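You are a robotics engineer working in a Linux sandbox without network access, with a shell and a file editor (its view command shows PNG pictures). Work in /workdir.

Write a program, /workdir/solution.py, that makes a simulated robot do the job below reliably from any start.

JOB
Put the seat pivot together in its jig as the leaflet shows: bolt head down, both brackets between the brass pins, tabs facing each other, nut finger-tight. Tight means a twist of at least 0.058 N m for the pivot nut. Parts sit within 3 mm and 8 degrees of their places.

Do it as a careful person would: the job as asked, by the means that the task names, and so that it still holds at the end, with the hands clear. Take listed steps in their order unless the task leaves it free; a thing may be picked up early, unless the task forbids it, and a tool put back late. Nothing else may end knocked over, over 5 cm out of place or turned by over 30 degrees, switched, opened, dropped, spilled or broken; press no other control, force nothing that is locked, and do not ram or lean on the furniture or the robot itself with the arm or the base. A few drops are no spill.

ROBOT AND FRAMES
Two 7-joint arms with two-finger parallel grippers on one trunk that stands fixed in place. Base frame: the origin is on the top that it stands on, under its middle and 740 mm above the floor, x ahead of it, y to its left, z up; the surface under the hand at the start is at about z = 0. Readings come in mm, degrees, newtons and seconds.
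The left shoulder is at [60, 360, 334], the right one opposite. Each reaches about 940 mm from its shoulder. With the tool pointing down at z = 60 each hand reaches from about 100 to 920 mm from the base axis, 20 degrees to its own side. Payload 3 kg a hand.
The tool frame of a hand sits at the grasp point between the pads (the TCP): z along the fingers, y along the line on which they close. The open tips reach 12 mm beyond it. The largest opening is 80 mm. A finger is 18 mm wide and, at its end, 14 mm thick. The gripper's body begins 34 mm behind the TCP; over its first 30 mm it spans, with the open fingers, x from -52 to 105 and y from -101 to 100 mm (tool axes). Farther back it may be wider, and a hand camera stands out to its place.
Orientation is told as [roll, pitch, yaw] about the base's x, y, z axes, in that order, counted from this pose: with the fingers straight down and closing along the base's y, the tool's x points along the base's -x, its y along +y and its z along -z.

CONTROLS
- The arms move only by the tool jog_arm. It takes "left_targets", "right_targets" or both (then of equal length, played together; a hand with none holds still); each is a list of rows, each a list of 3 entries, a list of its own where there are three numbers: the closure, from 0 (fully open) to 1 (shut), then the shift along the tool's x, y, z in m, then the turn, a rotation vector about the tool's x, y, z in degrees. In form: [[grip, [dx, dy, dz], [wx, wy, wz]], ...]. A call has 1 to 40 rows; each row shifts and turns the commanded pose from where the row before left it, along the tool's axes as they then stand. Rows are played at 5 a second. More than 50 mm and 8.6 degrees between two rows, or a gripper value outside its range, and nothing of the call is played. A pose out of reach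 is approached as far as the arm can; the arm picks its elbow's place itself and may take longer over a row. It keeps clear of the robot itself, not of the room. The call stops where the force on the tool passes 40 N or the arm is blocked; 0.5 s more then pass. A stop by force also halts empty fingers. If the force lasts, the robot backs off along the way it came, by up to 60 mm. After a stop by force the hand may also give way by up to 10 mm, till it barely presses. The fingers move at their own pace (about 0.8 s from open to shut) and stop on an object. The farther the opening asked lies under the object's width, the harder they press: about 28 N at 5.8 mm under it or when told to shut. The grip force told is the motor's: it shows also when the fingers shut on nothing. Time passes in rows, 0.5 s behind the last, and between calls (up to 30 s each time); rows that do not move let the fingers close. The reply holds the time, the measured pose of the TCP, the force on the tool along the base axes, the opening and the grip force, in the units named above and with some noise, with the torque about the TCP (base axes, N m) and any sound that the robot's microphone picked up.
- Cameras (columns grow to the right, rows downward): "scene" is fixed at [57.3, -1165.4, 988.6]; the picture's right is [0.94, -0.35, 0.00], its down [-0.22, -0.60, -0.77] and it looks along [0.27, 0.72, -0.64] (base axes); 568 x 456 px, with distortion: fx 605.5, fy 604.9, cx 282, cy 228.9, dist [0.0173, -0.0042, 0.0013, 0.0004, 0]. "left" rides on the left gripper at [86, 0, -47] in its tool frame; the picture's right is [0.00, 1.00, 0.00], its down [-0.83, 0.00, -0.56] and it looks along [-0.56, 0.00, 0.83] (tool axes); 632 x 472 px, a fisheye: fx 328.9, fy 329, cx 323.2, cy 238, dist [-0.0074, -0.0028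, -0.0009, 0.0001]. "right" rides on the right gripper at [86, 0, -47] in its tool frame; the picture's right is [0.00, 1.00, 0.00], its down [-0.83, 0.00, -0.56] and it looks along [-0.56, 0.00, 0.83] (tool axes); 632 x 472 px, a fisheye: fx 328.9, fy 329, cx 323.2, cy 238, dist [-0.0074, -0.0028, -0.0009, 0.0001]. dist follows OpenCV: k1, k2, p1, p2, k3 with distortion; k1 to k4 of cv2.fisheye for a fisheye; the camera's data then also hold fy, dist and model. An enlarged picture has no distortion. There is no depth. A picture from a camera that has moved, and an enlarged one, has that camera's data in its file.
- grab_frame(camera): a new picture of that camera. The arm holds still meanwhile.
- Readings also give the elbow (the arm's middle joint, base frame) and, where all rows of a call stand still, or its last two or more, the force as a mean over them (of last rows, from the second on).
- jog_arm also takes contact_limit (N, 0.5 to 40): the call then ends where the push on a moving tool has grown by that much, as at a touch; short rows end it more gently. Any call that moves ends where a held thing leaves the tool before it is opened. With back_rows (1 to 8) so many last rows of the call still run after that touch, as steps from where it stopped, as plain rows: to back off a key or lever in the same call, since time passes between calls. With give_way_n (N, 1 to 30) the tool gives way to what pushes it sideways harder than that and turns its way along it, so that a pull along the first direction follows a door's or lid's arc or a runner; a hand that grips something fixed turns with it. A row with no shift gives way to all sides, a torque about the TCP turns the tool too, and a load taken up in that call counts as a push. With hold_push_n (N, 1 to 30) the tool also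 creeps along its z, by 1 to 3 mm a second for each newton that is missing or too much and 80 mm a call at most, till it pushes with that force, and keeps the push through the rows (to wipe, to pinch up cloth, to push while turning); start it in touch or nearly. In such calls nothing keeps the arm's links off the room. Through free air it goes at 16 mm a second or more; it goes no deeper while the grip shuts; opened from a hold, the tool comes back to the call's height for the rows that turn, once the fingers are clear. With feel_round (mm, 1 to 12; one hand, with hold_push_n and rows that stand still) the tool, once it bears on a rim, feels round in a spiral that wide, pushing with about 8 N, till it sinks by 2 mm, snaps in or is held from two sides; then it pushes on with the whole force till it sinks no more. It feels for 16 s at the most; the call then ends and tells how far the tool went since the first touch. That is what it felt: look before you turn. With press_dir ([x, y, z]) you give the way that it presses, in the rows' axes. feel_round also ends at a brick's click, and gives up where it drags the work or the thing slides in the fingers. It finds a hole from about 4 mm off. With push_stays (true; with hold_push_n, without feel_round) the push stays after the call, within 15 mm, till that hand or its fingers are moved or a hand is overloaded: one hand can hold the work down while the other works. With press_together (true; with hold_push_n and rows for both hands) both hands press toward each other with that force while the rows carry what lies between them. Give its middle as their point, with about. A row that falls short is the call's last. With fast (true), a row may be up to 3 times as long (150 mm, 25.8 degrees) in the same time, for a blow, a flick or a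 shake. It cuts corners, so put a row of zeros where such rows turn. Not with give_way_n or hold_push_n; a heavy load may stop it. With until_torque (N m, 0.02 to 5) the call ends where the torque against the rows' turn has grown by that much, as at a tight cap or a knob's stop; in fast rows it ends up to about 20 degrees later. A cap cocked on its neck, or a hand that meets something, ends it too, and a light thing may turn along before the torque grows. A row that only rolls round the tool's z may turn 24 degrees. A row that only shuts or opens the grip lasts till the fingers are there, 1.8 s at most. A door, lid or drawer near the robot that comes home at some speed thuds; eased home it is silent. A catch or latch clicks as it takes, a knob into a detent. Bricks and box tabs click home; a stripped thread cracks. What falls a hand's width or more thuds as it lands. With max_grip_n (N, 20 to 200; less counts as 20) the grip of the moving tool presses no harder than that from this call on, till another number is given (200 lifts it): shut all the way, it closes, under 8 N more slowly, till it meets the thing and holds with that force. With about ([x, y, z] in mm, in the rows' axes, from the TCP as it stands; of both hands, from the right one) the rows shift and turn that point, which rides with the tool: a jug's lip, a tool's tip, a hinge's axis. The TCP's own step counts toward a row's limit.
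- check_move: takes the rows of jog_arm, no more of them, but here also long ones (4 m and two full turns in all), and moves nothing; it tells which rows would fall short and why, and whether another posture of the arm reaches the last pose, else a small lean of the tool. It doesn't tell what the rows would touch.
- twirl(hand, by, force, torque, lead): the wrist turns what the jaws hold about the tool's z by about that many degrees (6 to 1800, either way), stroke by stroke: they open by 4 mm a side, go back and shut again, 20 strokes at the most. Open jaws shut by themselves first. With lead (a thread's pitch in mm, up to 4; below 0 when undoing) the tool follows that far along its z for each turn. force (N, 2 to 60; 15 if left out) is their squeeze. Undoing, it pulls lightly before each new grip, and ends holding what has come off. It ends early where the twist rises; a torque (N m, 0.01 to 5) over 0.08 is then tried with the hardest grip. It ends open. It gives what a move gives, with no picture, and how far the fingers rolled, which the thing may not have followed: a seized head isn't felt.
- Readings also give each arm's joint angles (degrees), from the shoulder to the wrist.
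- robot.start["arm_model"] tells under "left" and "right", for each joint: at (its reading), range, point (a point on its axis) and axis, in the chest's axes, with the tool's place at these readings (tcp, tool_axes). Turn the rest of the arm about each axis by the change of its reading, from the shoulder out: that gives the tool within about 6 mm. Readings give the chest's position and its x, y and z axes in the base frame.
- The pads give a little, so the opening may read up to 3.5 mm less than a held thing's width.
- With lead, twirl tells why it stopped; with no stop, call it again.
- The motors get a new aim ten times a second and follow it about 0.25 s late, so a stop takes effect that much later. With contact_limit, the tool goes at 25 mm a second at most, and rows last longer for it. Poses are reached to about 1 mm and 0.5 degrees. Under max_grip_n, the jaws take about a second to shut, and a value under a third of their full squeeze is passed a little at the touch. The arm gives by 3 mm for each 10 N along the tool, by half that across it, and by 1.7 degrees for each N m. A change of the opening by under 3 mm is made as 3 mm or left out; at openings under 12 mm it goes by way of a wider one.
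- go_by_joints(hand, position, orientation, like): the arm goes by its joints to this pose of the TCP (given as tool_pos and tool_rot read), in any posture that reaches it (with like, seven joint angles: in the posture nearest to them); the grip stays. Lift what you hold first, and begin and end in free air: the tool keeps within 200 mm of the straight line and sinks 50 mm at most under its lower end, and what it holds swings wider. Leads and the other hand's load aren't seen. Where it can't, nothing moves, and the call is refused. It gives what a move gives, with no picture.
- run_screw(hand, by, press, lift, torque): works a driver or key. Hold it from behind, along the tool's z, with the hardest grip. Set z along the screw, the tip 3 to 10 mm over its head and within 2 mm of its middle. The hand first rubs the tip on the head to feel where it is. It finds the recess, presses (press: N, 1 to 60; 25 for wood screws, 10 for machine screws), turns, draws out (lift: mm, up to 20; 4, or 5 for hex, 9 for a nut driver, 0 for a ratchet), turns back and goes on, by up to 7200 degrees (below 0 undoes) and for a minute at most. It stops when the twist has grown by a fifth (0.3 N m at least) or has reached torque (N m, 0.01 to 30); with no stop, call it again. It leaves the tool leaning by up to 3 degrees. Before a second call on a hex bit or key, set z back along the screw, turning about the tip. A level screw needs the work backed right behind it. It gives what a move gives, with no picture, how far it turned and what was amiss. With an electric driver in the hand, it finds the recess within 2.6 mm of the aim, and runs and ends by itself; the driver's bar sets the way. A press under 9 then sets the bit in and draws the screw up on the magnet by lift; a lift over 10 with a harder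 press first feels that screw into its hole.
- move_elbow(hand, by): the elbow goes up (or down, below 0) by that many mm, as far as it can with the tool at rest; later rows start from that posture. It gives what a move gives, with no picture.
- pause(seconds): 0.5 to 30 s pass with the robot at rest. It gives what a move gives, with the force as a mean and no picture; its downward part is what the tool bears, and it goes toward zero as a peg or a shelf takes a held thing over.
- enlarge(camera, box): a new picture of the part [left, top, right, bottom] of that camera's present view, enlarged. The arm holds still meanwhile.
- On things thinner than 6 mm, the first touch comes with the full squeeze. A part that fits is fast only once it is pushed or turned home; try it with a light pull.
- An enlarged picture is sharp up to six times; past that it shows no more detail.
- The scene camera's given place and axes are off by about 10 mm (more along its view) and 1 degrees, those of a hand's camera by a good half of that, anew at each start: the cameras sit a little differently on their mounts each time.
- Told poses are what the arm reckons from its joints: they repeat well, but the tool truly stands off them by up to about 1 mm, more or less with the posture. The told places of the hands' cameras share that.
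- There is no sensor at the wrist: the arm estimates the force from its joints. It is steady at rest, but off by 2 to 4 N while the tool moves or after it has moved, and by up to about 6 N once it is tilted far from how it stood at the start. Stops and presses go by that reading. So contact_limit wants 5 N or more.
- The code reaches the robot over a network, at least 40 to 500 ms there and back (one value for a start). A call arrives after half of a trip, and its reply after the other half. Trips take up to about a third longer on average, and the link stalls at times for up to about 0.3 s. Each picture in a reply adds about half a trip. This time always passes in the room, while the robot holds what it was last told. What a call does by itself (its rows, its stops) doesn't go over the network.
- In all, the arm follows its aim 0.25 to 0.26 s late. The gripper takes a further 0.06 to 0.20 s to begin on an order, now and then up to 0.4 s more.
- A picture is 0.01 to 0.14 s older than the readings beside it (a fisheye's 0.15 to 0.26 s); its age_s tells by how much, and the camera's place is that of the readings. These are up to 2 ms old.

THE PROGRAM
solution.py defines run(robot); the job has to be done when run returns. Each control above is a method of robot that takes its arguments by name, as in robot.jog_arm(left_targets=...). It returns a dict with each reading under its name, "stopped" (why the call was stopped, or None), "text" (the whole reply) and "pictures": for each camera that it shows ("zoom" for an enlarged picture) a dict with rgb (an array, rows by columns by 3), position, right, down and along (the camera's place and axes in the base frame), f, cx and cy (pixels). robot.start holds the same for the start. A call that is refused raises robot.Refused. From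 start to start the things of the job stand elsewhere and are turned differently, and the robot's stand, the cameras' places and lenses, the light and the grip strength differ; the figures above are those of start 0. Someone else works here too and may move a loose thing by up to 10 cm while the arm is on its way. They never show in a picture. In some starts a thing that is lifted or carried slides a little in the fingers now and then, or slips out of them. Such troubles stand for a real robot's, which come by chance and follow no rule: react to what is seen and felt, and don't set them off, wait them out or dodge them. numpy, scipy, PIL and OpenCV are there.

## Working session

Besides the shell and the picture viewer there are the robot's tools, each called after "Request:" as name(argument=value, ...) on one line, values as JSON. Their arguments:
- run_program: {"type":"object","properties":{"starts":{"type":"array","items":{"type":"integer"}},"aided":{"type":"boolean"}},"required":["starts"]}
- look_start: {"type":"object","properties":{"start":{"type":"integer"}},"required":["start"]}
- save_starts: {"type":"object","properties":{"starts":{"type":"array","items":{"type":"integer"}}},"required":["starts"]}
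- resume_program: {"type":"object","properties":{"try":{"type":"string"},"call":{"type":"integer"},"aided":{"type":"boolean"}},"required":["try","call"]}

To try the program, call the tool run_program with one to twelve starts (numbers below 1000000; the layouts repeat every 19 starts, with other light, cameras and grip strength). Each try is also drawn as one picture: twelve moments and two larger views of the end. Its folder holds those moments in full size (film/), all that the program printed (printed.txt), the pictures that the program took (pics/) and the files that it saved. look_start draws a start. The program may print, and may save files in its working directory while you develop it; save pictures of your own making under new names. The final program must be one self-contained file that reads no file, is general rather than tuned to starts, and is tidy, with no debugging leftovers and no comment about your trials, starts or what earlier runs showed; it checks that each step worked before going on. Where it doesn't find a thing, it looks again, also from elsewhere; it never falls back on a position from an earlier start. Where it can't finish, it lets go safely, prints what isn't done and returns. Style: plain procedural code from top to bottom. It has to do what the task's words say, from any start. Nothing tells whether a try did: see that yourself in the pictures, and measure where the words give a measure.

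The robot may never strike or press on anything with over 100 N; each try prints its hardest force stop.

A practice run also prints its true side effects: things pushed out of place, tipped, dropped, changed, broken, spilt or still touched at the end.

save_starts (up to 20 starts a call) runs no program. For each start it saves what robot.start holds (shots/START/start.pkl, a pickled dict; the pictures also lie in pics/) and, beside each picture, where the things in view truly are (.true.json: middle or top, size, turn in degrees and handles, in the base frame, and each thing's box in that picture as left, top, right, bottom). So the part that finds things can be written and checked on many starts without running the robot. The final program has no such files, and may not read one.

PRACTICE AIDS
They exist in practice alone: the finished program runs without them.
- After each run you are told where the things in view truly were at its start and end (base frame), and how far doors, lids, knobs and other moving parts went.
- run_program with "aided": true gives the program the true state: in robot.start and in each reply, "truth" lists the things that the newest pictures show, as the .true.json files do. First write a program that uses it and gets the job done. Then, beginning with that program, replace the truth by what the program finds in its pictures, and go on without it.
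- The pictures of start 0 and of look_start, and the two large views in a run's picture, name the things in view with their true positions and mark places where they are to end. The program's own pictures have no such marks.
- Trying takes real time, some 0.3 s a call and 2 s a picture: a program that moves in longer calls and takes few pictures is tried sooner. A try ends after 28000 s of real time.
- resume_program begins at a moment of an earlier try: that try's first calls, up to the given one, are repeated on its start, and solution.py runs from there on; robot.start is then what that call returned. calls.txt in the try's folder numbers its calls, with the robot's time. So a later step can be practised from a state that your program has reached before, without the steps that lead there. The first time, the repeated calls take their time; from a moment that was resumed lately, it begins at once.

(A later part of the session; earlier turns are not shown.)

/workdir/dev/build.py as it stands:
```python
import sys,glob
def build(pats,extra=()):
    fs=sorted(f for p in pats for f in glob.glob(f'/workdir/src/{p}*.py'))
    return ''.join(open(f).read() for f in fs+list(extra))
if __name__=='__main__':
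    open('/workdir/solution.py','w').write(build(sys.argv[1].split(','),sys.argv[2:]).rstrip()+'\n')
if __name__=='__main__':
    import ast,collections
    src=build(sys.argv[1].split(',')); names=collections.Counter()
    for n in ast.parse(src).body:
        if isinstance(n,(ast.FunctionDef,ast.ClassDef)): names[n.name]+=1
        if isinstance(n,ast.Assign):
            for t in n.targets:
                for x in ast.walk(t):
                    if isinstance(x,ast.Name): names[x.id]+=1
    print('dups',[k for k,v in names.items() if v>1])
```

```bash
cd /workdir; python3 dev/final.py; cp solution.py dev/final_v6.py; cat dev/lf3.py; diff dev/final_v5.py dev/final_v6.py
```

```text
2620 lines; 0 over 100; max 100 False
from lf import *
def one3(a):
    run,seed=a; wide,closer,T=views(run); rng=np.random.default_rng(seed+int(run.split('start')[1]))
    for h in HANDS: state.mount[h]=nudged(np.eye(4),rng.normal(size=6)*(3,3,3,.35,.35,.35))
    note_fixtures(wide,closer); out=[]
    for kind,name in(('leaflet','leaflet'),('board','board'),('rest','bracket rest'),('jig','jig')):
        t=truths(T,name)
        if not t: continue
        rel=inverse(shift(*t[0]['centre'][:2])@turn(z=t[0]['yaw']))@the(kind).pose
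        out.append((run.split('start')[1],kind,round(float(np.linalg.norm(rel[:2,3]))) if kind!='jig' else round(float(np.abs((the(kind).pose[:2,3]-(20,20)+25)%50-25).max())),round(abs(yaw_of(rel)))))
    if not truths(T,'jig'): out.append((run.split('start')[1],'jig',round(float(np.abs((the('jig').pose[:2,3]-(20,20)+25)%50-25).max())),round(abs(yaw_of(the('jig').pose)+90))))
    return out
if __name__=='__main__':
    R=sum(map(one3,[(r,s) for s in (1000,2000) for r in RUNS]),[])
    print(len(R),'bad',[r for r in R if r[2]>24 or r[3]>4])
1175a1176,1220
> def table_likeness(view):
>     """For each pixel: 1 for the table's tint, -1 for none, as on paper, and 0 on the own hand."""
>     tint = tone_of(view, 2.0) - tone_of(view, 2.0).mean(2, keepdims=True)
>     pixels = pixels_of(view, np.mgrid[150:480:20, -500:300:20, 0:1].reshape(3, -1).T)
>     columns, rows = pixels[in_frame(view, pixels)].astype(int).T
>     table = np.median(tint[rows, columns], 0)
>     likeness = np.clip(2 * tint @ table / max(table @ table, 0.01) - 1, -1, 1)
>     rows, columns = np.mgrid[0:tint.shape[0]:6, 0:tint.shape[1]:6]
>     flat = (np.c_[columns.ravel(), rows.ravel()] - view.middle) / view.focal
>     far = carry(camera_of(view), 200 * np.c_[flat, np.ones(len(flat))])
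>     free = ~hidden(own_hand(view), camera_of(view)[:3, 3], far, -3).reshape(rows.shape)
>     return likeness * cv2.resize(free.astype(np.float32), tint.shape[1::-1])
> 
> 
> def paper_scores(views, poses):
>     """For each pose of the leaflet: how far its sheet looks like paper, with table round it."""
>     sheet = carry(SHEET, np.mgrid[-200:201:25, 10:140:30, 0:1].reshape(3, -1).T)
>     ground = np.mgrid[-300:301:25, -125:-60:15, 0:1].reshape(3, -1).T
>     ground = ground[(np.abs(ground[:, 0]) > 220) | (ground[:, 1] < -105)]
>     scores = 0
>     for points, sign in ((sheet, -0.5), (ground, 0.5)):
>         places = points @ poses[:, :3, :3].transpose(0, 2, 1) + poses[:, None, :3, 3]
>         votes, weight = 0, 10
>         for view in views:
>             if "table" not in view.maps:
>                 view.maps["table"] = table_likeness(view)
>             pixels = pixels_of(view, places.reshape(-1, 3)).reshape(len(poses), -1, 2)
>             found = cv2.remap(view.maps["table"], pixels.astype(np.float32), None, cv2.INTER_LINEAR)
>             votes, weight = votes + found.sum(1), weight + np.abs(found).sum(1)
>         scores = scores + sign * votes / weight
>     return scores
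> 
> 
> def find_leaflet(views):
>     """The leaflet's pose, by its colour and its edges."""
>     poses = np.array([shift(x, y) @ turn(z=yaw) for x in range(420, 760, 12)
>                       for y in range(-500, 220, 20) for yaw in range(-118, -60, 4)])
>     guesses = list(poses[np.argsort(-paper_scores(views, poses))[:6]])
>     by_edges = find_fixture(views[1:3], "leaflet", 270, range(-120, -60, 2), 0, 4)[1]
>     guesses += [guess @ shift(x) for guess in (guesses[0], by_edges) for x in range(-60, 61, 20)]
>     fits = [refine(views, "leaflet", guess, ON_TABLE, 8, rounds=7, wobble=3) for guess in guesses]
>     scores = paper_scores(views, np.array([pose for _, pose in fits]))
>     return fits[np.argmax(scores + 0.3 * np.array([support for support, _ in fits]))][1]
> 
> 
1179,1182c1224
<     pose = find_fixture(wide[1:3], "leaflet", 270, range(-120, -60, 2), 0, 4)[1]
<     fits = [refine(wide[1:], "leaflet", pose @ shift(x), ON_TABLE, 8, rounds=7, wobble=3)
<             for x in range(-180, 181, 20)]
<     add_thing("leaflet", max(fits, key=lambda fit: fit[0])[1])
---
>     add_thing("leaflet", find_leaflet(wide))
1607a1650,1651
>     sunk = max(0, -carry(pose, skin(SOLIDS[kind], 3))[:, 2].min())
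>     pose = shift(z=min(sunk, 3)) @ pose
2012c2056
<     grid = np.array([(x, y, 5.0) for x in range(260, 561, 30) for y in range(-540, 361, 30)])
---
>     grid = np.array([(x, y, 5.0) for x in range(260, 501, 30) for y in range(-540, 361, 30)])
```

Request:
run_program(starts=[102,108])

```text
start 102: the program ran to its end; ended at 808 s after 448 calls; force stops 0; side effects: none; picture: runs/053_start102/film.png
truly, at the start (base frame, mm): pivot bolt middle [284.0, 224.0, 58.0], turned -81.0 degrees; lower hinge bracket middle [351.0, -316.0, 36.0], turned -97.0 degrees; leather pivot washer middle [239.0, 217.0, 18.0], turned -81.0 degrees; pivot spacer middle [426.0, 165.0, 6.0], turned -161.0 degrees; pivot tube middle [427.0, 74.0, 24.0], turned -155.0 degrees; pivot spacer middle [545.0, 157.0, 6.0], turned 107.0 degrees; leather pivot washer middle [248.0, 163.0, 18.0], turned -81.0 degrees; upper hinge bracket middle [343.0, -449.0, 11.0], turned 27.0 degrees; pivot nut middle [320.0, 53.0, 13.0], turned 39.0 degrees; leaflet middle [661.0, -92.0, 133.0], turned -88.0 degrees
truly, at the end (base frame, mm): pivot bolt middle [370.0, -130.0, 61.0], turned -153.0 degrees; lower hinge bracket middle [407.0, -163.0, 32.0], turned -91.0 degrees; leather pivot washer middle [370.0, -130.0, 23.0], turned -21.0 degrees; pivot spacer middle [370.0, -130.0, 30.0], turned 169.0 degrees; pivot tube middle [370.0, -130.0, 60.0], turned 127.0 degrees; pivot spacer middle [371.0, -130.0, 89.0], turned 162.0 degrees; leather pivot washer middle [371.0, -130.0, 97.0], turned -25.0 degrees; upper hinge bracket middle [407.0, -164.0, 88.0], turned -92.0 degrees; pivot nut middle [370.0, -130.0, 108.0], turned 23.0 degrees
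The seat pivot is assembled and its nut is tight.

start 108: the program ran to its end; ended at 1011 s after 490 calls; force stops 0; side effects: none; picture: runs/053_start108/film.png
truly, at the start (base frame, mm): pivot bolt middle [370.0, 229.0, 58.0], turned -94.0 degrees; lower hinge bracket middle [309.0, -346.0, 36.0], turned -64.0 degrees; leather pivot washer middle [324.0, 232.0, 18.0], turned -94.0 degrees; pivot spacer middle [307.0, -186.0, 6.0], turned -61.0 degrees; pivot tube middle [198.0, 19.0, 24.0], turned -60.0 degrees; pivot spacer middle [435.0, 66.0, 6.0], turned 148.0 degrees; leather pivot washer middle [320.0, 177.0, 18.0], turned -94.0 degrees; upper hinge bracket middle [393.0, -510.0, 7.0], turned 34.0 degrees; pivot nut middle [285.0, -35.0, 5.0], turned 11.0 degrees; leaflet middle [570.0, -182.0, 133.0], turned -87.0 degrees; hardware board middle [345.0, 156.0, 15.0], turned -94.0 degrees
truly, at the end (base frame, mm): pivot bolt middle [370.0, -130.0, 61.0], turned -152.0 degrees; lower hinge bracket middle [408.0, -162.0, 32.0], turned -89.0 degrees; leather pivot washer middle [370.0, -130.0, 97.0], turned -32.0 degrees; pivot spacer middle [370.0, -130.0, 30.0], turned -97.0 degrees; pivot tube middle [370.0, -130.0, 60.0], turned -145.0 degrees; pivot spacer middle [370.0, -130.0, 89.0], turned 86.0 degrees; leather pivot washer middle [370.0, -130.0, 23.0], turned 5.0 degrees; upper hinge bracket middle [407.0, -163.0, 88.0], turned -91.0 degrees; pivot nut middle [370.0, -130.0, 108.0], turned 20.0 degrees
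Setback with the lower bracket: the lower bracket cannot be put in place as it is held
The seat pivot is assembled and its nut is tight.
```

```bash
cd /workdir; cat dev/lf3.out | tail -30
```

```text
304 bad [('91', 'board', 16, 180)]
```

```bash
cd /workdir; grep -n '"board"' solution.py; sed -n '/^def note_fixtures/,/^def /p' solution.py; sed -n '/^def find_fixture/,/^def /p' solution.py
```

```text
321:EDGES["board"] = np.vstack(
325:SOLIDS["board"] = ([block((-110, -55, 0), (110, 55, 8)), post(*CUP, 16, 8, 30)]
1170:                                  screens=solids_of("leaflet", "jig", "board")):
1226:    for kind in ("board", "rest"):
1230:    add_thing("bolt", the("board").pose @ shift(*CUP, 8 + BOLT_LENGTH))
1292:FIXED = ("leaflet", "jig", "board", "rest")
1306:    return levels[distance_to(solids_of("jig", "board", "rest"), probes) < 0].max(initial=0.0)
1368:    on_rib = np.linalg.norm(carry(inverse(the("board").pose), point)[:2] - RIBS, axis=1).min() < 20
1416:    return solids + placed(the("board").pose, SOLIDS["board"][1:2])
1523:    found = [(0.72, "bolt", the("board").pose @ shift(*CUP, 8 + BOLT_LENGTH))]
1662:        support, found = bolt_at(view, pose, 8, solids_of("board", "jig"))
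def note_fixtures(wide, closer):
    """Find the leaflet, the jig and the two boards in pictures from above."""
    state.things = []
    add_thing("leaflet", find_leaflet(wide))
    add_thing("jig", find_fixture(wide, "jig", 0, range(0, 360, 3), 14, 3)[1])
    for kind in ("board", "rest"):
        pose = find_fixture(wide, kind, 0, range(0, 360, 3), 7, 4)[1]
        fits = [refine(closer, kind, pose @ turn(z=yaw), ON_TABLE, 4, wobble=1) for yaw in (0, 180)]
        add_thing(kind, max(fits, key=lambda fit: fit[0])[1])
    add_thing("bolt", the("board").pose @ shift(*CUP, 8 + BOLT_LENGTH))


def survey():
def find_fixture(views, kind, ahead, yaws, level, cell):
    """The best fit of a large thing on the table, searched round a point ahead of each view."""
    found = []
    for view in views:
        middle = shift(*camera_of(view)[:2, 3] + (ahead, 0))
        poses = [middle @ turn(z=yaw) for yaw in yaws]
        for score, pose in search([view], kind, poses, 220, cell, 3, middle @ shift(z=level),
                                  screens=solids_of("leaflet", "jig", "board")):
            support, pose = refine([view], kind, pose, ON_TABLE, 5)
            found.append((support + score, pose))
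    return max(found, key=lambda pair: pair[0])


def table_likeness(view):
```

Request:
run_program(starts=[110,111,112,113,114,115,116,117,118,119,120,121])

```text
start 110: the program ran to its end; ended at 922 s after 485 calls; force stops 0; side effects: none; picture: runs/054_start110/film.png
truly, at the start (base frame, mm): pivot bolt middle [280.0, 138.0, 58.0], turned -122.0 degrees; lower hinge bracket middle [372.0, -399.0, 36.0], turned -76.0 degrees; leather pivot washer middle [242.0, 163.0, 18.0], turned -122.0 degrees; pivot tube middle [251.0, 239.0, 24.0], turned 134.0 degrees; pivot spacer middle [234.0, -112.0, 6.0], turned 153.0 degrees; leather pivot washer middle [212.0, 116.0, 18.0], turned -122.0 degrees; upper hinge bracket middle [386.0, -583.0, 5.0], turned -121.0 degrees; pivot nut middle [214.0, 26.0, 13.0], turned -122.0 degrees; leaflet middle [524.0, -85.0, 133.0], turned -89.0 degrees
truly, at the end (base frame, mm): pivot bolt middle [320.0, -180.0, 61.0], turned 149.0 degrees; lower hinge bracket middle [358.0, -212.0, 32.0], turned -89.0 degrees; leather pivot washer middle [320.0, -180.0, 23.0], turned -164.0 degrees; pivot tube middle [320.0, -180.0, 60.0], turned -149.0 degrees; pivot spacer middle [320.0, -180.0, 89.0], turned -149.0 degrees; leather pivot washer middle [320.0, -180.0, 97.0], turned -153.0 degrees; upper hinge bracket middle [358.0, -213.0, 88.0], turned -90.0 degrees; pivot nut middle [320.0, -180.0, 108.0], turned -159.0 degrees
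Setback with the upper bracket: the right hand did not get there: stopped in row 4 (right hand): the held thing left the tool; the commanded pose is now the measured one
The seat pivot is assembled and its nut is tight.

start 111: the program ran to its end; ended at 975 s after 487 calls; force stops 0; side effects: none; picture: runs/054_start111/film.png
truly, at the start (base frame, mm): pivot bolt middle [390.0, 195.0, 58.0], turned -90.0 degrees; lower hinge bracket middle [314.0, -353.0, 36.0], turned -61.0 degrees; leather pivot washer middle [344.0, 195.0, 18.0], turned -90.0 degrees; pivot spacer middle [411.0, 258.0, 6.0], turned 179.0 degrees; pivot tube middle [251.0, 259.0, 24.0], turned -132.0 degrees; pivot spacer middle [450.0, -29.0, 6.0], turned 23.0 degrees; leather pivot washer middle [344.0, 140.0, 18.0], turned -90.0 degrees; upper hinge bracket middle [429.0, -491.0, 7.0], turned -68.0 degrees; pivot nut middle [281.0, -23.0, 5.0], turned -34.0 degrees; leaflet middle [610.0, -34.0, 133.0], turned -93.0 degrees; hardware board middle [370.0, 120.0, 15.0], turned -90.0 degrees
truly, at the end (base frame, mm): pivot bolt middle [370.0, -130.0, 61.0], turned -152.0 degrees; lower hinge bracket middle [408.0, -162.0, 32.0], turned -89.0 degrees; leather pivot washer middle [370.0, -130.0, 23.0], turned -128.0 degrees; pivot spacer middle [370.0, -130.0, 89.0], turned 172.0 degrees; pivot tube middle [370.0, -130.0, 60.0], turned -74.0 degrees; pivot spacer middle [370.0, -130.0, 30.0], turned -35.0 degrees; leather pivot washer middle [370.0, -130.0, 97.0], turned 176.0 degrees; upper hinge bracket middle [408.0, -163.0, 88.0], turned -90.0 degrees; pivot nut middle [370.0, -130.0, 108.0], turned -108.0 degrees
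Setback with the washer: the left arm was stopped: stopped (left hand): the held thing left the tool; the commanded pose is now the measured one
Trying another view: the left arm may not go there
Could not look at a nut: no place to look from
The seat pivot is assembled and its nut is tight.

start 112: the program ran to its end; ended at 978 s after 490 calls; force stops 0; side effects: none; picture: runs/054_start112/film.png
truly, at the start (base frame, mm): pivot bolt middle [322.0, 180.0, 58.0], turned -78.0 degrees; lower hinge bracket middle [371.0, -406.0, 36.0], turned -63.0 degrees; leather pivot washer middle [277.0, 171.0, 18.0], turned -78.0 degrees; pivot spacer middle [449.0, -14.0, 6.0], turned 49.0 degrees; pivot tube middle [426.0, 89.0, 24.0], turned -47.0 degrees; pivot spacer middle [546.0, 86.0, 6.0], turned 115.0 degrees; leather pivot washer middle [289.0, 117.0, 18.0], turned -78.0 degrees; upper hinge bracket middle [430.0, -521.0, 31.0], turned -63.0 degrees; pivot nut middle [283.0, -186.0, 5.0], turned 19.0 degrees; leaflet middle [627.0, -206.0, 133.0], turned -92.0 degrees
truly, at the end (base frame, mm): pivot bolt middle [370.0, -180.0, 61.0], turned -153.0 degrees; lower hinge bracket middle [408.0, -212.0, 32.0], turned -89.0 degrees; leather pivot washer middle [370.0, -180.0, 23.0], turned -138.0 degrees; pivot spacer middle [370.0, -180.0, 89.0], turned -13.0 degrees; pivot tube middle [370.0, -180.0, 60.0], turned -91.0 degrees; pivot spacer middle [370.0, -180.0, 30.0], turned 92.0 degrees; leather pivot washer middle [370.0, -180.0, 97.0], turned -25.0 degrees; upper hinge bracket middle [407.0, -213.0, 88.0], turned -91.0 degrees; pivot nut middle [370.0, -180.0, 108.0], turned 23.0 degrees
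The bolt did not go in; aiming anew
Setback with the tube: the left arm was stopped: stopped (left hand): the held thing left the tool; the commanded pose is now the measured one
The seat pivot is assembled and its nut is tight.

start 113: the program ran to its end; ended at 905 s after 480 calls; force stops 0; side effects: none; picture: runs/054_start113/film.png
truly, at the start (base frame, mm): pivot bolt middle [366.0, 197.0, 58.0], turned -89.0 degrees; lower hinge bracket middle [247.0, -334.0, 36.0], turned -56.0 degrees; leather pivot washer middle [320.0, 197.0, 18.0], turned -89.0 degrees; pivot spacer middle [358.0, -97.0, 16.0], turned 7.0 degrees; pivot tube middle [211.0, 172.0, 24.0], turned -73.0 degrees; pivot spacer middle [430.0, -23.0, 6.0], turned 120.0 degrees; leather pivot washer middle [321.0, 142.0, 18.0], turned -89.0 degrees; upper hinge bracket middle [288.0, -451.0, 23.0], turned 53.0 degrees; pivot nut middle [333.0, -34.0, 5.0], turned 39.0 degrees; leaflet middle [591.0, -249.0, 133.0], turned -82.0 degrees; hardware board middle [347.0, 122.0, 15.0], turned -89.0 degrees
truly, at the end (base frame, mm): pivot bolt middle [370.0, -130.0, 61.0], turned -151.0 degrees; lower hinge bracket middle [408.0, -162.0, 32.0], turned -89.0 degrees; leather pivot washer middle [370.0, -130.0, 23.0], turned -29.0 degrees; pivot spacer middle [370.0, -130.0, 89.0], turned 158.0 degrees; pivot tube middle [370.0, -130.0, 60.0], turned -20.0 degrees; pivot spacer middle [370.0, -130.0, 30.0], turned 61.0 degrees; leather pivot washer middle [370.0, -130.0, 97.0], turned -150.0 degrees; upper hinge bracket middle [407.0, -163.0, 88.0], turned -90.0 degrees; pivot nut middle [370.0, -130.0, 108.0], turned 77.0 degrees
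Moving the spacer to a better place
The seat pivot is assembled and its nut is tight.

start 114: the program ran to its end; ended at 969 s after 485 calls; force stops 0; side effects: none; picture: runs/054_start114/film.png
truly, at the start (base frame, mm): pivot bolt middle [423.0, 205.0, 58.0], turned -94.0 degrees; lower hinge bracket middle [416.0, -353.0, 36.0], turned -80.0 degrees; leather pivot washer middle [377.0, 208.0, 18.0], turned -94.0 degrees; pivot spacer middle [535.0, 169.0, 6.0], turned 146.0 degrees; pivot tube middle [304.0, 93.0, 24.0], turned -1.0 degrees; pivot spacer middle [232.0, 190.0, 6.0], turned -70.0 degrees; leather pivot washer middle [373.0, 153.0, 18.0], turned -94.0 degrees; upper hinge bracket middle [448.0, -540.0, 14.0], turned 157.0 degrees; pivot nut middle [282.0, -31.0, 5.0], turned 153.0 degrees; leaflet middle [625.0, -211.0, 133.0], turned -83.0 degrees; hardware board middle [398.0, 131.0, 15.0], turned -94.0 degrees; bracket rest middle [418.0, -423.0, 21.0], turned -80.0 degrees
truly, at the end (base frame, mm): pivot bolt middle [370.0, -130.0, 61.0], turned -152.0 degrees; lower hinge bracket middle [408.0, -162.0, 32.0], turned -89.0 degrees; leather pivot washer middle [370.0, -130.0, 97.0], turned -42.0 degrees; pivot spacer middle [370.0, -130.0, 89.0], turned -156.0 degrees; pivot tube middle [370.0, -130.0, 60.0], turned -77.0 degrees; pivot spacer middle [370.0, -130.0, 30.0], turned -3.0 degrees; leather pivot washer middle [370.0, -130.0, 23.0], turned -152.0 degrees; upper hinge bracket middle [407.0, -163.0, 88.0], turned -90.0 degrees; pivot nut middle [370.0, -130.0, 108.0], turned 142.0 degrees
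Setback with the spacer: the left hand did not get there: stopped in row 5 (left hand): the held thing left the tool; the commanded pose is now the measured one
The seat pivot is assembled and its nut is tight.

start 115: the program ran to its end; ended at 975 s after 462 calls; force stops 0; side effects: none; picture: runs/054_start115/film.png
truly, at the start (base frame, mm): pivot bolt middle [345.0, 169.0, 58.0], turned -116.0 degrees; lower hinge bracket middle [246.0, -337.0, 36.0], turned -107.0 degrees; leather pivot washer middle [303.0, 189.0, 18.0], turned -116.0 degrees; pivot spacer middle [241.0, 311.0, 6.0], turned 7.0 degrees; pivot tube middle [144.0, -134.0, 24.0], turned -67.0 degrees; pivot spacer middle [186.0, -79.0, 6.0], turned -89.0 degrees; leather pivot washer middle [280.0, 140.0, 18.0], turned -116.0 degrees; upper hinge bracket middle [189.0, -561.0, 4.0], turned 49.0 degrees; pivot nut middle [187.0, -136.0, 5.0], turned 7.0 degrees; leaflet middle [487.0, -266.0, 133.0], turned -92.0 degrees; hardware board middle [294.0, 110.0, 15.0], turned -116.0 degrees
truly, at the end (base frame, mm): pivot bolt middle [270.0, -130.0, 61.0], turned 147.0 degrees; lower hinge bracket middle [308.0, -162.0, 32.0], turned -89.0 degrees; leather pivot washer middle [270.0, -130.0, 23.0], turned -27.0 degrees; pivot spacer middle [270.0, -130.0, 30.0], turned 37.0 degrees; pivot tube middle [270.0, -130.0, 60.0], turned -144.0 degrees; pivot spacer middle [270.0, -130.0, 89.0], turned -156.0 degrees; leather pivot washer middle [271.0, -130.0, 97.0], turned -166.0 degrees; upper hinge bracket middle [307.0, -164.0, 88.0], turned -92.0 degrees; pivot nut middle [270.0, -130.0, 108.0], turned 20.0 degrees
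The seat pivot is assembled and its nut is tight.

start 116: the program ran to its end; ended at 869 s after 488 calls; force stops 0; side effects: none; picture: runs/054_start116/film.png
truly, at the start (base frame, mm): pivot bolt middle [240.0, 185.0, 58.0], turned -63.0 degrees; lower hinge bracket middle [307.0, -368.0, 36.0], turned -103.0 degrees; leather pivot washer middle [199.0, 164.0, 18.0], turned -63.0 degrees; pivot spacer middle [310.0, 97.0, 14.0], turned 8.0 degrees; pivot tube middle [432.0, -191.0, 11.0], turned -87.0 degrees; pivot spacer middle [392.0, 38.0, 6.0], turned 79.0 degrees; leather pivot washer middle [224.0, 115.0, 18.0], turned -63.0 degrees; upper hinge bracket middle [286.0, -521.0, 10.0], turned 118.0 degrees; pivot nut middle [409.0, -26.0, 5.0], turned -131.0 degrees; leaflet middle [586.0, -179.0, 133.0], turned -89.0 degrees
truly, at the end (base frame, mm): pivot bolt middle [320.0, -130.0, 61.0], turned 28.0 degrees; lower hinge bracket middle [358.0, -162.0, 32.0], turned -89.0 degrees; leather pivot washer middle [320.0, -130.0, 97.0], turned -138.0 degrees; pivot spacer middle [320.0, -130.0, 30.0], turned 71.0 degrees; pivot tube middle [320.0, -130.0, 60.0], turned -133.0 degrees; pivot spacer middle [320.0, -130.0, 89.0], turned 16.0 degrees; leather pivot washer middle [320.0, -130.0, 23.0], turned -139.0 degrees; upper hinge bracket middle [357.0, -163.0, 88.0], turned -91.0 degrees; pivot nut middle [320.0, -130.0, 108.0], turned 142.0 degrees
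Moving the tube to a better place
The seat pivot is assembled and its nut is tight.

start 117: the program ran to its end; ended at 792 s after 445 calls; force stops 0; side effects: none; picture: runs/054_start117/film.png
truly, at the start (base frame, mm): pivot bolt middle [335.0, 134.0, 58.0], turned -87.0 degrees; lower hinge bracket middle [318.0, -361.0, 36.0], turned -105.0 degrees; leather pivot washer middle [289.0, 132.0, 18.0], turned -87.0 degrees; pivot spacer middle [312.0, -254.0, 6.0], turned 118.0 degrees; pivot tube middle [509.0, 130.0, 24.0], turned 135.0 degrees; pivot spacer middle [470.0, 135.0, 6.0], turned 179.0 degrees; leather pivot washer middle [292.0, 77.0, 18.0], turned -87.0 degrees; upper hinge bracket middle [283.0, -486.0, 31.0], turned -105.0 degrees; pivot nut middle [441.0, 12.0, 5.0], turned -9.0 degrees; leaflet middle [591.0, -241.0, 133.0], turned -95.0 degrees
truly, at the end (base frame, mm): pivot bolt middle [370.0, -130.0, 61.0], turned -152.0 degrees; lower hinge bracket middle [408.0, -162.0, 32.0], turned -89.0 degrees; leather pivot washer middle [370.0, -130.0, 23.0], turned -169.0 degrees; pivot spacer middle [370.0, -130.0, 89.0], turned 65.0 degrees; pivot tube middle [370.0, -130.0, 60.0], turned 59.0 degrees; pivot spacer middle [370.0, -130.0, 30.0], turned -117.0 degrees; leather pivot washer middle [370.0, -130.0, 97.0], turned -27.0 degrees; upper hinge bracket middle [407.0, -163.0, 88.0], turned -90.0 degrees; pivot nut middle [370.0, -130.0, 108.0], turned -100.0 degrees
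Setback with the spacer: the spacer is no longer where it was
The seat pivot is assembled and its nut is tight.

start 118: the program ran to its end; ended at 1603 s after 758 calls; force stops 0; side effects: none; picture: runs/054_start118/film.png
truly, at the start (base frame, mm): pivot bolt middle [390.0, 195.0, 58.0], turned -90.0 degrees; lower hinge bracket middle [440.0, -341.0, 36.0], turned -71.0 degrees; leather pivot washer middle [344.0, 195.0, 18.0], turned -90.0 degrees; pivot spacer middle [432.0, 292.0, 6.0], turned -171.0 degrees; pivot tube middle [208.0, 12.0, 24.0], turned -71.0 degrees; pivot spacer middle [220.0, -149.0, 6.0], turned 80.0 degrees; leather pivot washer middle [344.0, 140.0, 18.0], turned -90.0 degrees; upper hinge bracket middle [513.0, -537.0, 8.0], turned -1.0 degrees; pivot nut middle [280.0, -49.0, 5.0], turned 56.0 degrees; leaflet middle [658.0, -198.0, 133.0], turned -89.0 degrees
truly, at the end (base frame, mm): pivot bolt middle [313.0, -150.0, 5.0], turned -2.0 degrees; lower hinge bracket middle [440.0, -341.0, 36.0], turned -71.0 degrees; leather pivot washer middle [344.0, 195.0, 18.0], turned -90.0 degrees; pivot spacer middle [432.0, 292.0, 6.0], turned -171.0 degrees; pivot tube middle [208.0, 12.0, 24.0], turned -71.0 degrees; pivot spacer middle [201.0, -138.0, 6.0], turned 69.0 degrees; leather pivot washer middle [344.0, 140.0, 18.0], turned -90.0 degrees; upper hinge bracket middle [513.0, -537.0, 8.0], turned -1.0 degrees; pivot nut middle [280.0, -49.0, 5.0], turned 56.0 degrees
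Setback with the bolt: the left arm was stopped: stopped (left hand): the held thing left the tool; the commanded pose is now the measured one
Setback with the bolt: there is no way to grasp the bolt
Looking for the bolt again
Setback with the bolt: there is no way to grasp the bolt
Setback with the bolt: there is no way to grasp the bolt
Looking for the bolt again
Looking for the bolt again
Could not look at a bolt: no place to look from
Looking for the bolt again
Setback with the bolt: the bolt was not found
Looking for the bolt again
Looking for the bolt again
Setback with the bolt: there is no way to grasp the bolt
Could not look at a bolt: no place to look from
Could not look at a bolt: no place to look from
Looking for the bolt again
Looking for the bolt again
Could not look at a bolt: no place to look from
Looking for the bolt again
Setback with the bolt: the bolt was not found
Not done (gave up on the bolt). Still to be fitted: bolt, lower bracket, washer, spacer, tube, spacer, washer, upper bracket, nut.

start 119: the program ran to its end; ended at 947 s after 490 calls; force stops 0; side effects: none; picture: runs/054_start119/film.png
truly, at the start (base frame, mm): pivot bolt middle [236.0, 174.0, 58.0], turned -62.0 degrees; lower hinge bracket middle [370.0, -349.0, 36.0], turned -102.0 degrees; leather pivot washer middle [196.0, 153.0, 18.0], turned -62.0 degrees; pivot spacer middle [285.0, -189.0, 6.0], turned -171.0 degrees; pivot tube middle [462.0, -109.0, 24.0], turned 0.0 degrees; pivot spacer middle [460.0, -20.0, 6.0], turned 132.0 degrees; leather pivot washer middle [221.0, 104.0, 18.0], turned -62.0 degrees; upper hinge bracket middle [314.0, -536.0, 8.0], turned -50.0 degrees; pivot nut middle [313.0, 33.0, 13.0], turned -140.0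 degrees; leaflet middle [621.0, -56.0, 133.0], turned -81.0 degrees; hardware board middle [253.0, 99.0, 15.0], turned -62.0 degrees
truly, at the end (base frame, mm): pivot bolt middle [370.0, -130.0, 61.0], turned -153.0 degrees; lower hinge bracket middle [408.0, -163.0, 32.0], turned -90.0 degrees; leather pivot washer middle [370.0, -130.0, 23.0], turned -17.0 degrees; pivot spacer middle [370.0, -130.0, 30.0], turned -112.0 degrees; pivot tube middle [370.0, -130.0, 60.0], turned 69.0 degrees; pivot spacer middle [370.0, -130.0, 89.0], turned -174.0 degrees; leather pivot washer middle [370.0, -130.0, 97.0], turned -9.0 degrees; upper hinge bracket middle [407.0, -164.0, 88.0], turned -91.0 degrees; pivot nut middle [370.0, -130.0, 108.0], turned -160.0 degrees
Setback with the bolt: the right hand did not get there: stopped in row 7 (right hand): the held thing left the tool; the commanded pose is now the measured one
Setback with the washer: the right arm was stopped: stopped (right hand): the held thing left the tool; the commanded pose is now the measured one
The seat pivot is assembled and its nut is tight.

start 120: the program ran to its end; ended at 2452 s after 1014 calls; force stops 0; side effects: none; picture: runs/054_start120/film.png
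truly, at the start (base frame, mm): pivot bolt middle [291.0, 81.0, 58.0], turned -106.0 degrees; lower hinge bracket middle [389.0, -347.0, 36.0], turned -107.0 degrees; leather pivot washer middle [247.0, 94.0, 18.0], turned -106.0 degrees; pivot spacer middle [191.0, -95.0, 9.0], turned -17.0 degrees; pivot tube middle [484.0, -139.0, 11.0], turned 90.0 degrees; pivot spacer middle [501.0, 147.0, 6.0], turned -3.0 degrees; leather pivot washer middle [231.0, 42.0, 18.0], turned -106.0 degrees; upper hinge bracket middle [360.0, -476.0, 7.0], turned 60.0 degrees; pivot nut middle [258.0, -45.0, 13.0], turned -106.0 degrees; leaflet middle [604.0, -200.0, 133.0], turned -93.0 degrees; bracket rest middle [359.0, -410.0, 21.0], turned -107.0 degrees
truly, at the end (base frame, mm): pivot bolt middle [370.0, -130.0, 61.0], turned 150.0 degrees; lower hinge bracket middle [408.0, -163.0, 32.0], turned -89.0 degrees; leather pivot washer middle [247.0, 94.0, 18.0], turned -106.0 degrees; pivot spacer middle [191.0, -95.0, 9.0], turned -17.0 degrees; pivot tube middle [370.0, -130.0, 60.0], turned 161.0 degrees; pivot spacer middle [370.0, -130.0, 30.0], turned -61.0 degrees; leather pivot washer middle [370.0, -130.0, 23.0], turned -43.0 degrees; upper hinge bracket middle [360.0, -476.0, 7.0], turned 60.0 degrees; pivot nut middle [258.0, -45.0, 13.0], turned -106.0 degrees
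Moving the tube to a better place
Looking for the spacer again
Looking for the spacer again
Looking for the spacer again
Setback with the spacer: the spacer was not found
Looking for the spacer again
Looking for the spacer again
Looking for the spacer again
Moving the spacer to a better place
Setback with the spacer: the spacer is no longer where it was
Could not look at a spacer: no place to look from
Looking for the spacer again
Looking for the spacer again
Looking for the spacer again
Not done (it takes too long). Still to be fitted: spacer, washer, upper bracket, nut.

start 121: the program ran to its end; ended at 951 s after 448 calls; force stops 0; side effects: none; picture: runs/054_start121/film.png
truly, at the start (base frame, mm): pivot bolt middle [284.0, 224.0, 58.0], turned -81.0 degrees; lower hinge bracket middle [351.0, -316.0, 36.0], turned -97.0 degrees; leather pivot washer middle [239.0, 217.0, 18.0], turned -81.0 degrees; pivot spacer middle [426.0, 165.0, 6.0], turned -161.0 degrees; pivot tube middle [427.0, 74.0, 24.0], turned -155.0 degrees; pivot spacer middle [545.0, 157.0, 6.0], turned 107.0 degrees; leather pivot washer middle [248.0, 163.0, 18.0], turned -81.0 degrees; upper hinge bracket middle [343.0, -449.0, 11.0], turned 27.0 degrees; pivot nut middle [320.0, 53.0, 13.0], turned 39.0 degrees; leaflet middle [661.0, -92.0, 133.0], turned -88.0 degrees
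truly, at the end (base frame, mm): pivot bolt middle [370.0, -130.0, 61.0], turned -152.0 degrees; lower hinge bracket middle [408.0, -162.0, 32.0], turned -89.0 degrees; leather pivot washer middle [370.0, -130.0, 23.0], turned -1.0 degrees; pivot spacer middle [370.0, -130.0, 30.0], turned -71.0 degrees; pivot tube middle [370.0, -130.0, 60.0], turned 118.0 degrees; pivot spacer middle [370.0, -130.0, 89.0], turned 163.0 degrees; leather pivot washer middle [370.0, -130.0, 97.0], turned -23.0 degrees; upper hinge bracket middle [407.0, -163.0, 88.0], turned -91.0 degrees; pivot nut middle [370.0, -130.0, 108.0], turned -37.0 degrees
The seat pivot is assembled and its nut is tight.
```

```bash
cd /workdir
ls runs/054_start118 runs/054_start120; cat runs/054_start118/printed.txt | head -60; ls runs/054_start118/pics | wc -l; ls runs/054_start120/pics | wc -l
```

```text
runs/054_start118:
calls.txt
film
film.png
pics
printed.txt
solution.py

runs/054_start120:
calls.txt
film
film.png
pics
printed.txt
solution.py
Setback with the bolt: the left arm was stopped: stopped (left hand): the held thing left the tool; the commanded pose is now the measured one
Setback with the bolt: there is no way to grasp the bolt
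Looking for the bolt again
Setback with the bolt: there is no way to grasp the bolt
Setback with the bolt: there is no way to grasp the bolt
Looking for the bolt again
Looking for the bolt again
Could not look at a bolt: no place to look from
Looking for the bolt again
Setback with the bolt: the bolt was not found
Looking for the bolt again
Looking for the bolt again
Setback with the bolt: there is no way to grasp the bolt
Could not look at a bolt: no place to look from
Could not look at a bolt: no place to look from
Looking for the bolt again
Looking for the bolt again
Could not look at a bolt: no place to look from
Looking for the bolt again
Setback with the bolt: the bolt was not found
Not done (gave up on the bolt). Still to be fitted: bolt, lower bracket, washer, spacer, tube, spacer, washer, upper bracket, nut.
418
526
```

View /workdir/runs/054_start118/film.png

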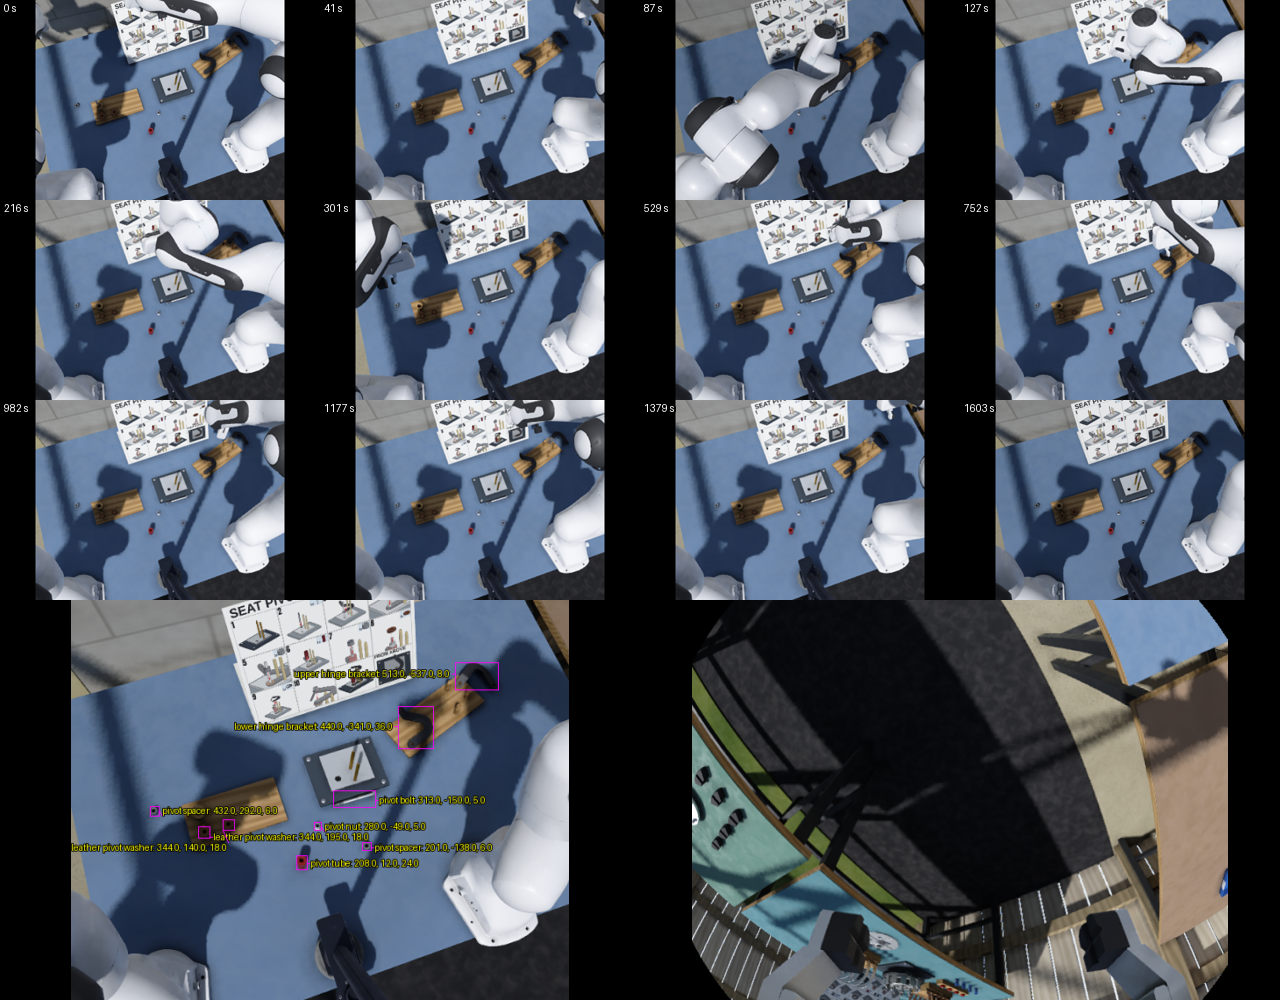

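View /workdir/runs/054_start120/film.png

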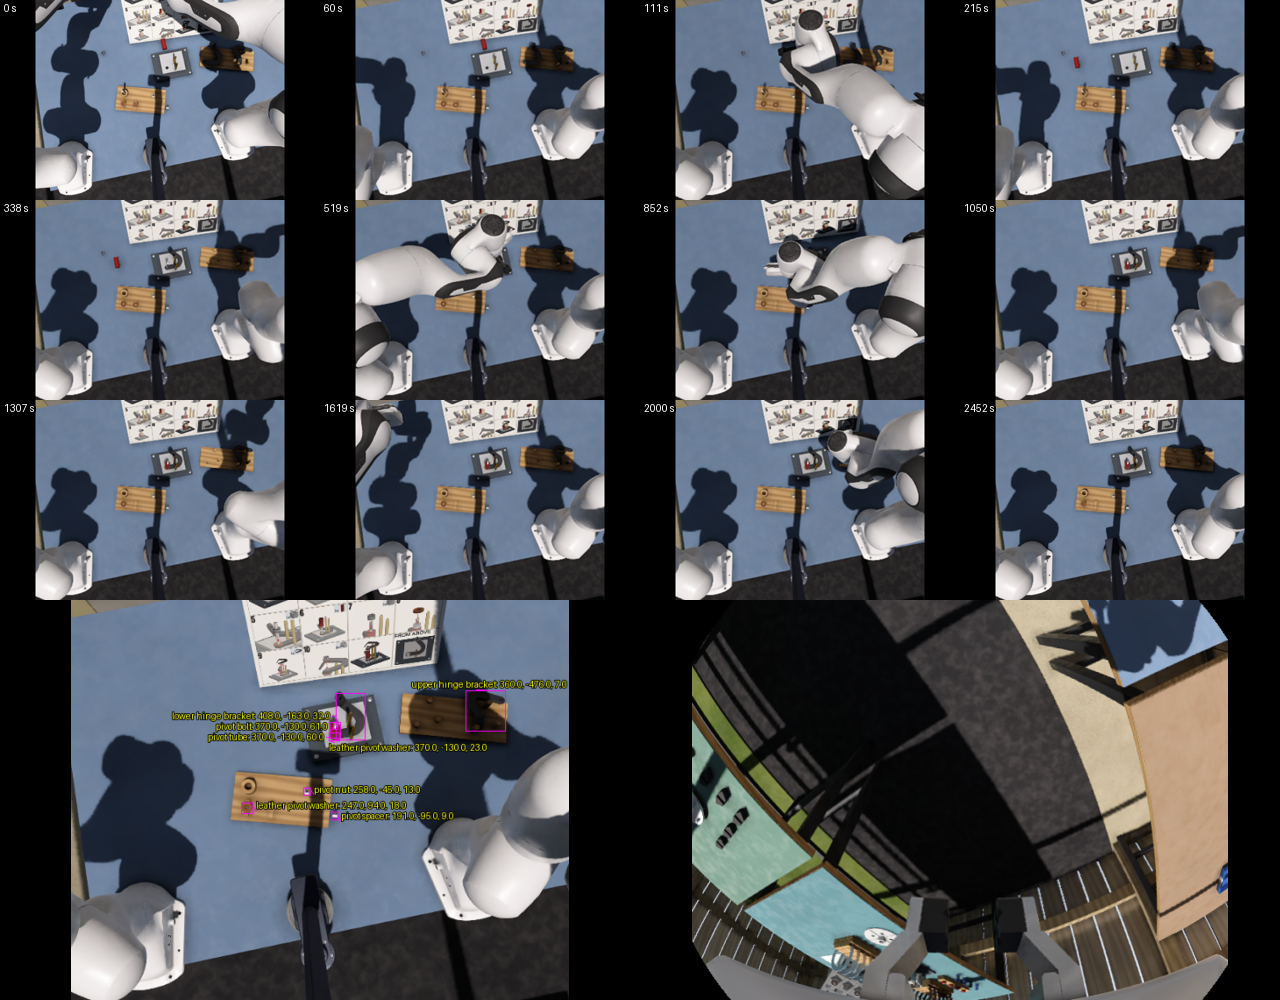

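```bash
cd /workdir; stat -c '%y %n' runs/053_start102/film.png runs/054_start*/film.png; sed -n '/^def survey/,/^def tube_spots/p' solution.py | head -5; wc -l src/*; cat dev/lf.py; cat dev/zooms.py
```

```text
1970-01-01 00:00:00.000000000 +0000 runs/053_start102/film.png
1970-01-01 00:00:00.000000000 +0000 runs/054_start110/film.png
1970-01-01 00:00:00.000000000 +0000 runs/054_start111/film.png
1970-01-01 00:00:00.000000000 +0000 runs/054_start112/film.png
1970-01-01 00:00:00.000000000 +0000 runs/054_start113/film.png
1970-01-01 00:00:00.000000000 +0000 runs/054_start114/film.png
1970-01-01 00:00:00.000000000 +0000 runs/054_start115/film.png
1970-01-01 00:00:00.000000000 +0000 runs/054_start116/film.png
1970-01-01 00:00:00.000000000 +0000 runs/054_start117/film.png
1970-01-01 00:00:00.000000000 +0000 runs/054_start118/film.png
1970-01-01 00:00:00.000000000 +0000 runs/054_start119/film.png
1970-01-01 00:00:00.000000000 +0000 runs/054_start120/film.png
1970-01-01 00:00:00.000000000 +0000 runs/054_start121/film.png
def survey():
    """Take wide and closer pictures of the table from above."""
    for hand in HANDS:
        raised = shift(z=max(0, 430 - tool_pose(hand)[2, 3])) @ tool_pose(hand)
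        glide(hand, raised, shift(x=min(0, 480 - raised[0, 3])) @ raised)
    35 src/00_head.py
   114 src/10_geom.py
   191 src/15_shapes.py
   286 src/20_arm.py
   162 src/25_move.py
   115 src/30_cam.py
   231 src/35_vision.py
   150 src/40_survey.py
   482 src/45_find.py
   340 src/50_grasp.py
   538 src/60_job.py
  2644 total
import sys,json,glob,os
sys.path.insert(0,'/workdir/dev')
from env import *
import env; env.note=lambda *a,**k:None
from PIL import Image
from multiprocessing import Pool
def pic(run,n,hand):
    d='/workdir/runs/%s/pics/%03d_zoom'%(run,n)
    p=json.load(open(d+'.json')); p['rgb']=np.array(Image.open(d+'.png').convert('RGB'))
    v=as_view(p,hand); v.tool=v.told@inverse(state.camera_in_tool[hand]); v.opening=80.; return v
def views(run):
    i=int(run.split('start')[1]); T=survey_log(i%19)[1]
    N=sorted(int(os.path.basename(f).split('_')[0]) for f in glob.glob('/workdir/runs/%s/pics/*_zoom.png'%run))[:12]
    V=[pic(run,n,'left' if k<6 else 'right') for k,n in enumerate(N)]
    closer=[v for k,v in enumerate(V) if k%3]
    for j,v in enumerate(closer): v.target=np.array([(210,480)[j%2],STATIONS[j//2][1],0.])
    return V[::3],closer,T
RUNS=sorted(os.path.basename(d) for p in('044','045','046','052') for d in glob.glob('/workdir/runs/%s_*'%p))
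def one(run):
    wide,closer,T=views(run); state.things=[]; t0=time.process_time()
    if 'find_leaflet' in globals(): s,pose=find_leaflet(wide,closer)
    else:
        pose=find_fixture(wide[1:3],"leaflet",270,range(-120,-60,2),0,4)[1]
        s,pose=max([refine(wide[1:],"leaflet",pose@shift(x),ON_TABLE,8,rounds=7,wobble=3) for x in range(-180,181,20)],key=lambda f:f[0])
    t=truths(T,'leaflet')[0]; rel=inverse(shift(*t['centre'][:2])@turn(z=t['yaw']))@pose
    return '%s %.2f (%d,%d,%d)'%(run.split('start')[1],s,*rel[:2,3].round(),round(yaw_of(rel)))
if __name__=='__main__':
    with Pool(2) as P: print('; '.join(P.map(one,[r for r in RUNS if len(sys.argv)<2 or r.split('start')[1] in sys.argv[1:]],1)))
import sys,glob,numpy as np
from PIL import Image
sys.path.insert(0,'/workdir/dev'); from sheet import sheet
ims=[];labels=[]
for a in sys.argv[1:]:
    if '_' in a: d=sorted(glob.glob('/workdir/runs/%s'%a))[-1]; continue
    ims.append(np.array(Image.open(f'{d}/pics/{int(a):03d}_zoom.png').convert('RGB').resize((632,632)))); labels.append(d[-2:]+':'+a)
n=len(ims); sheet(ims,'/workdir/v/a.png',min(n,3 if n<7 else 4),labels=labels,scale=1 if n<3 else .7 if n<7 else .55)
```

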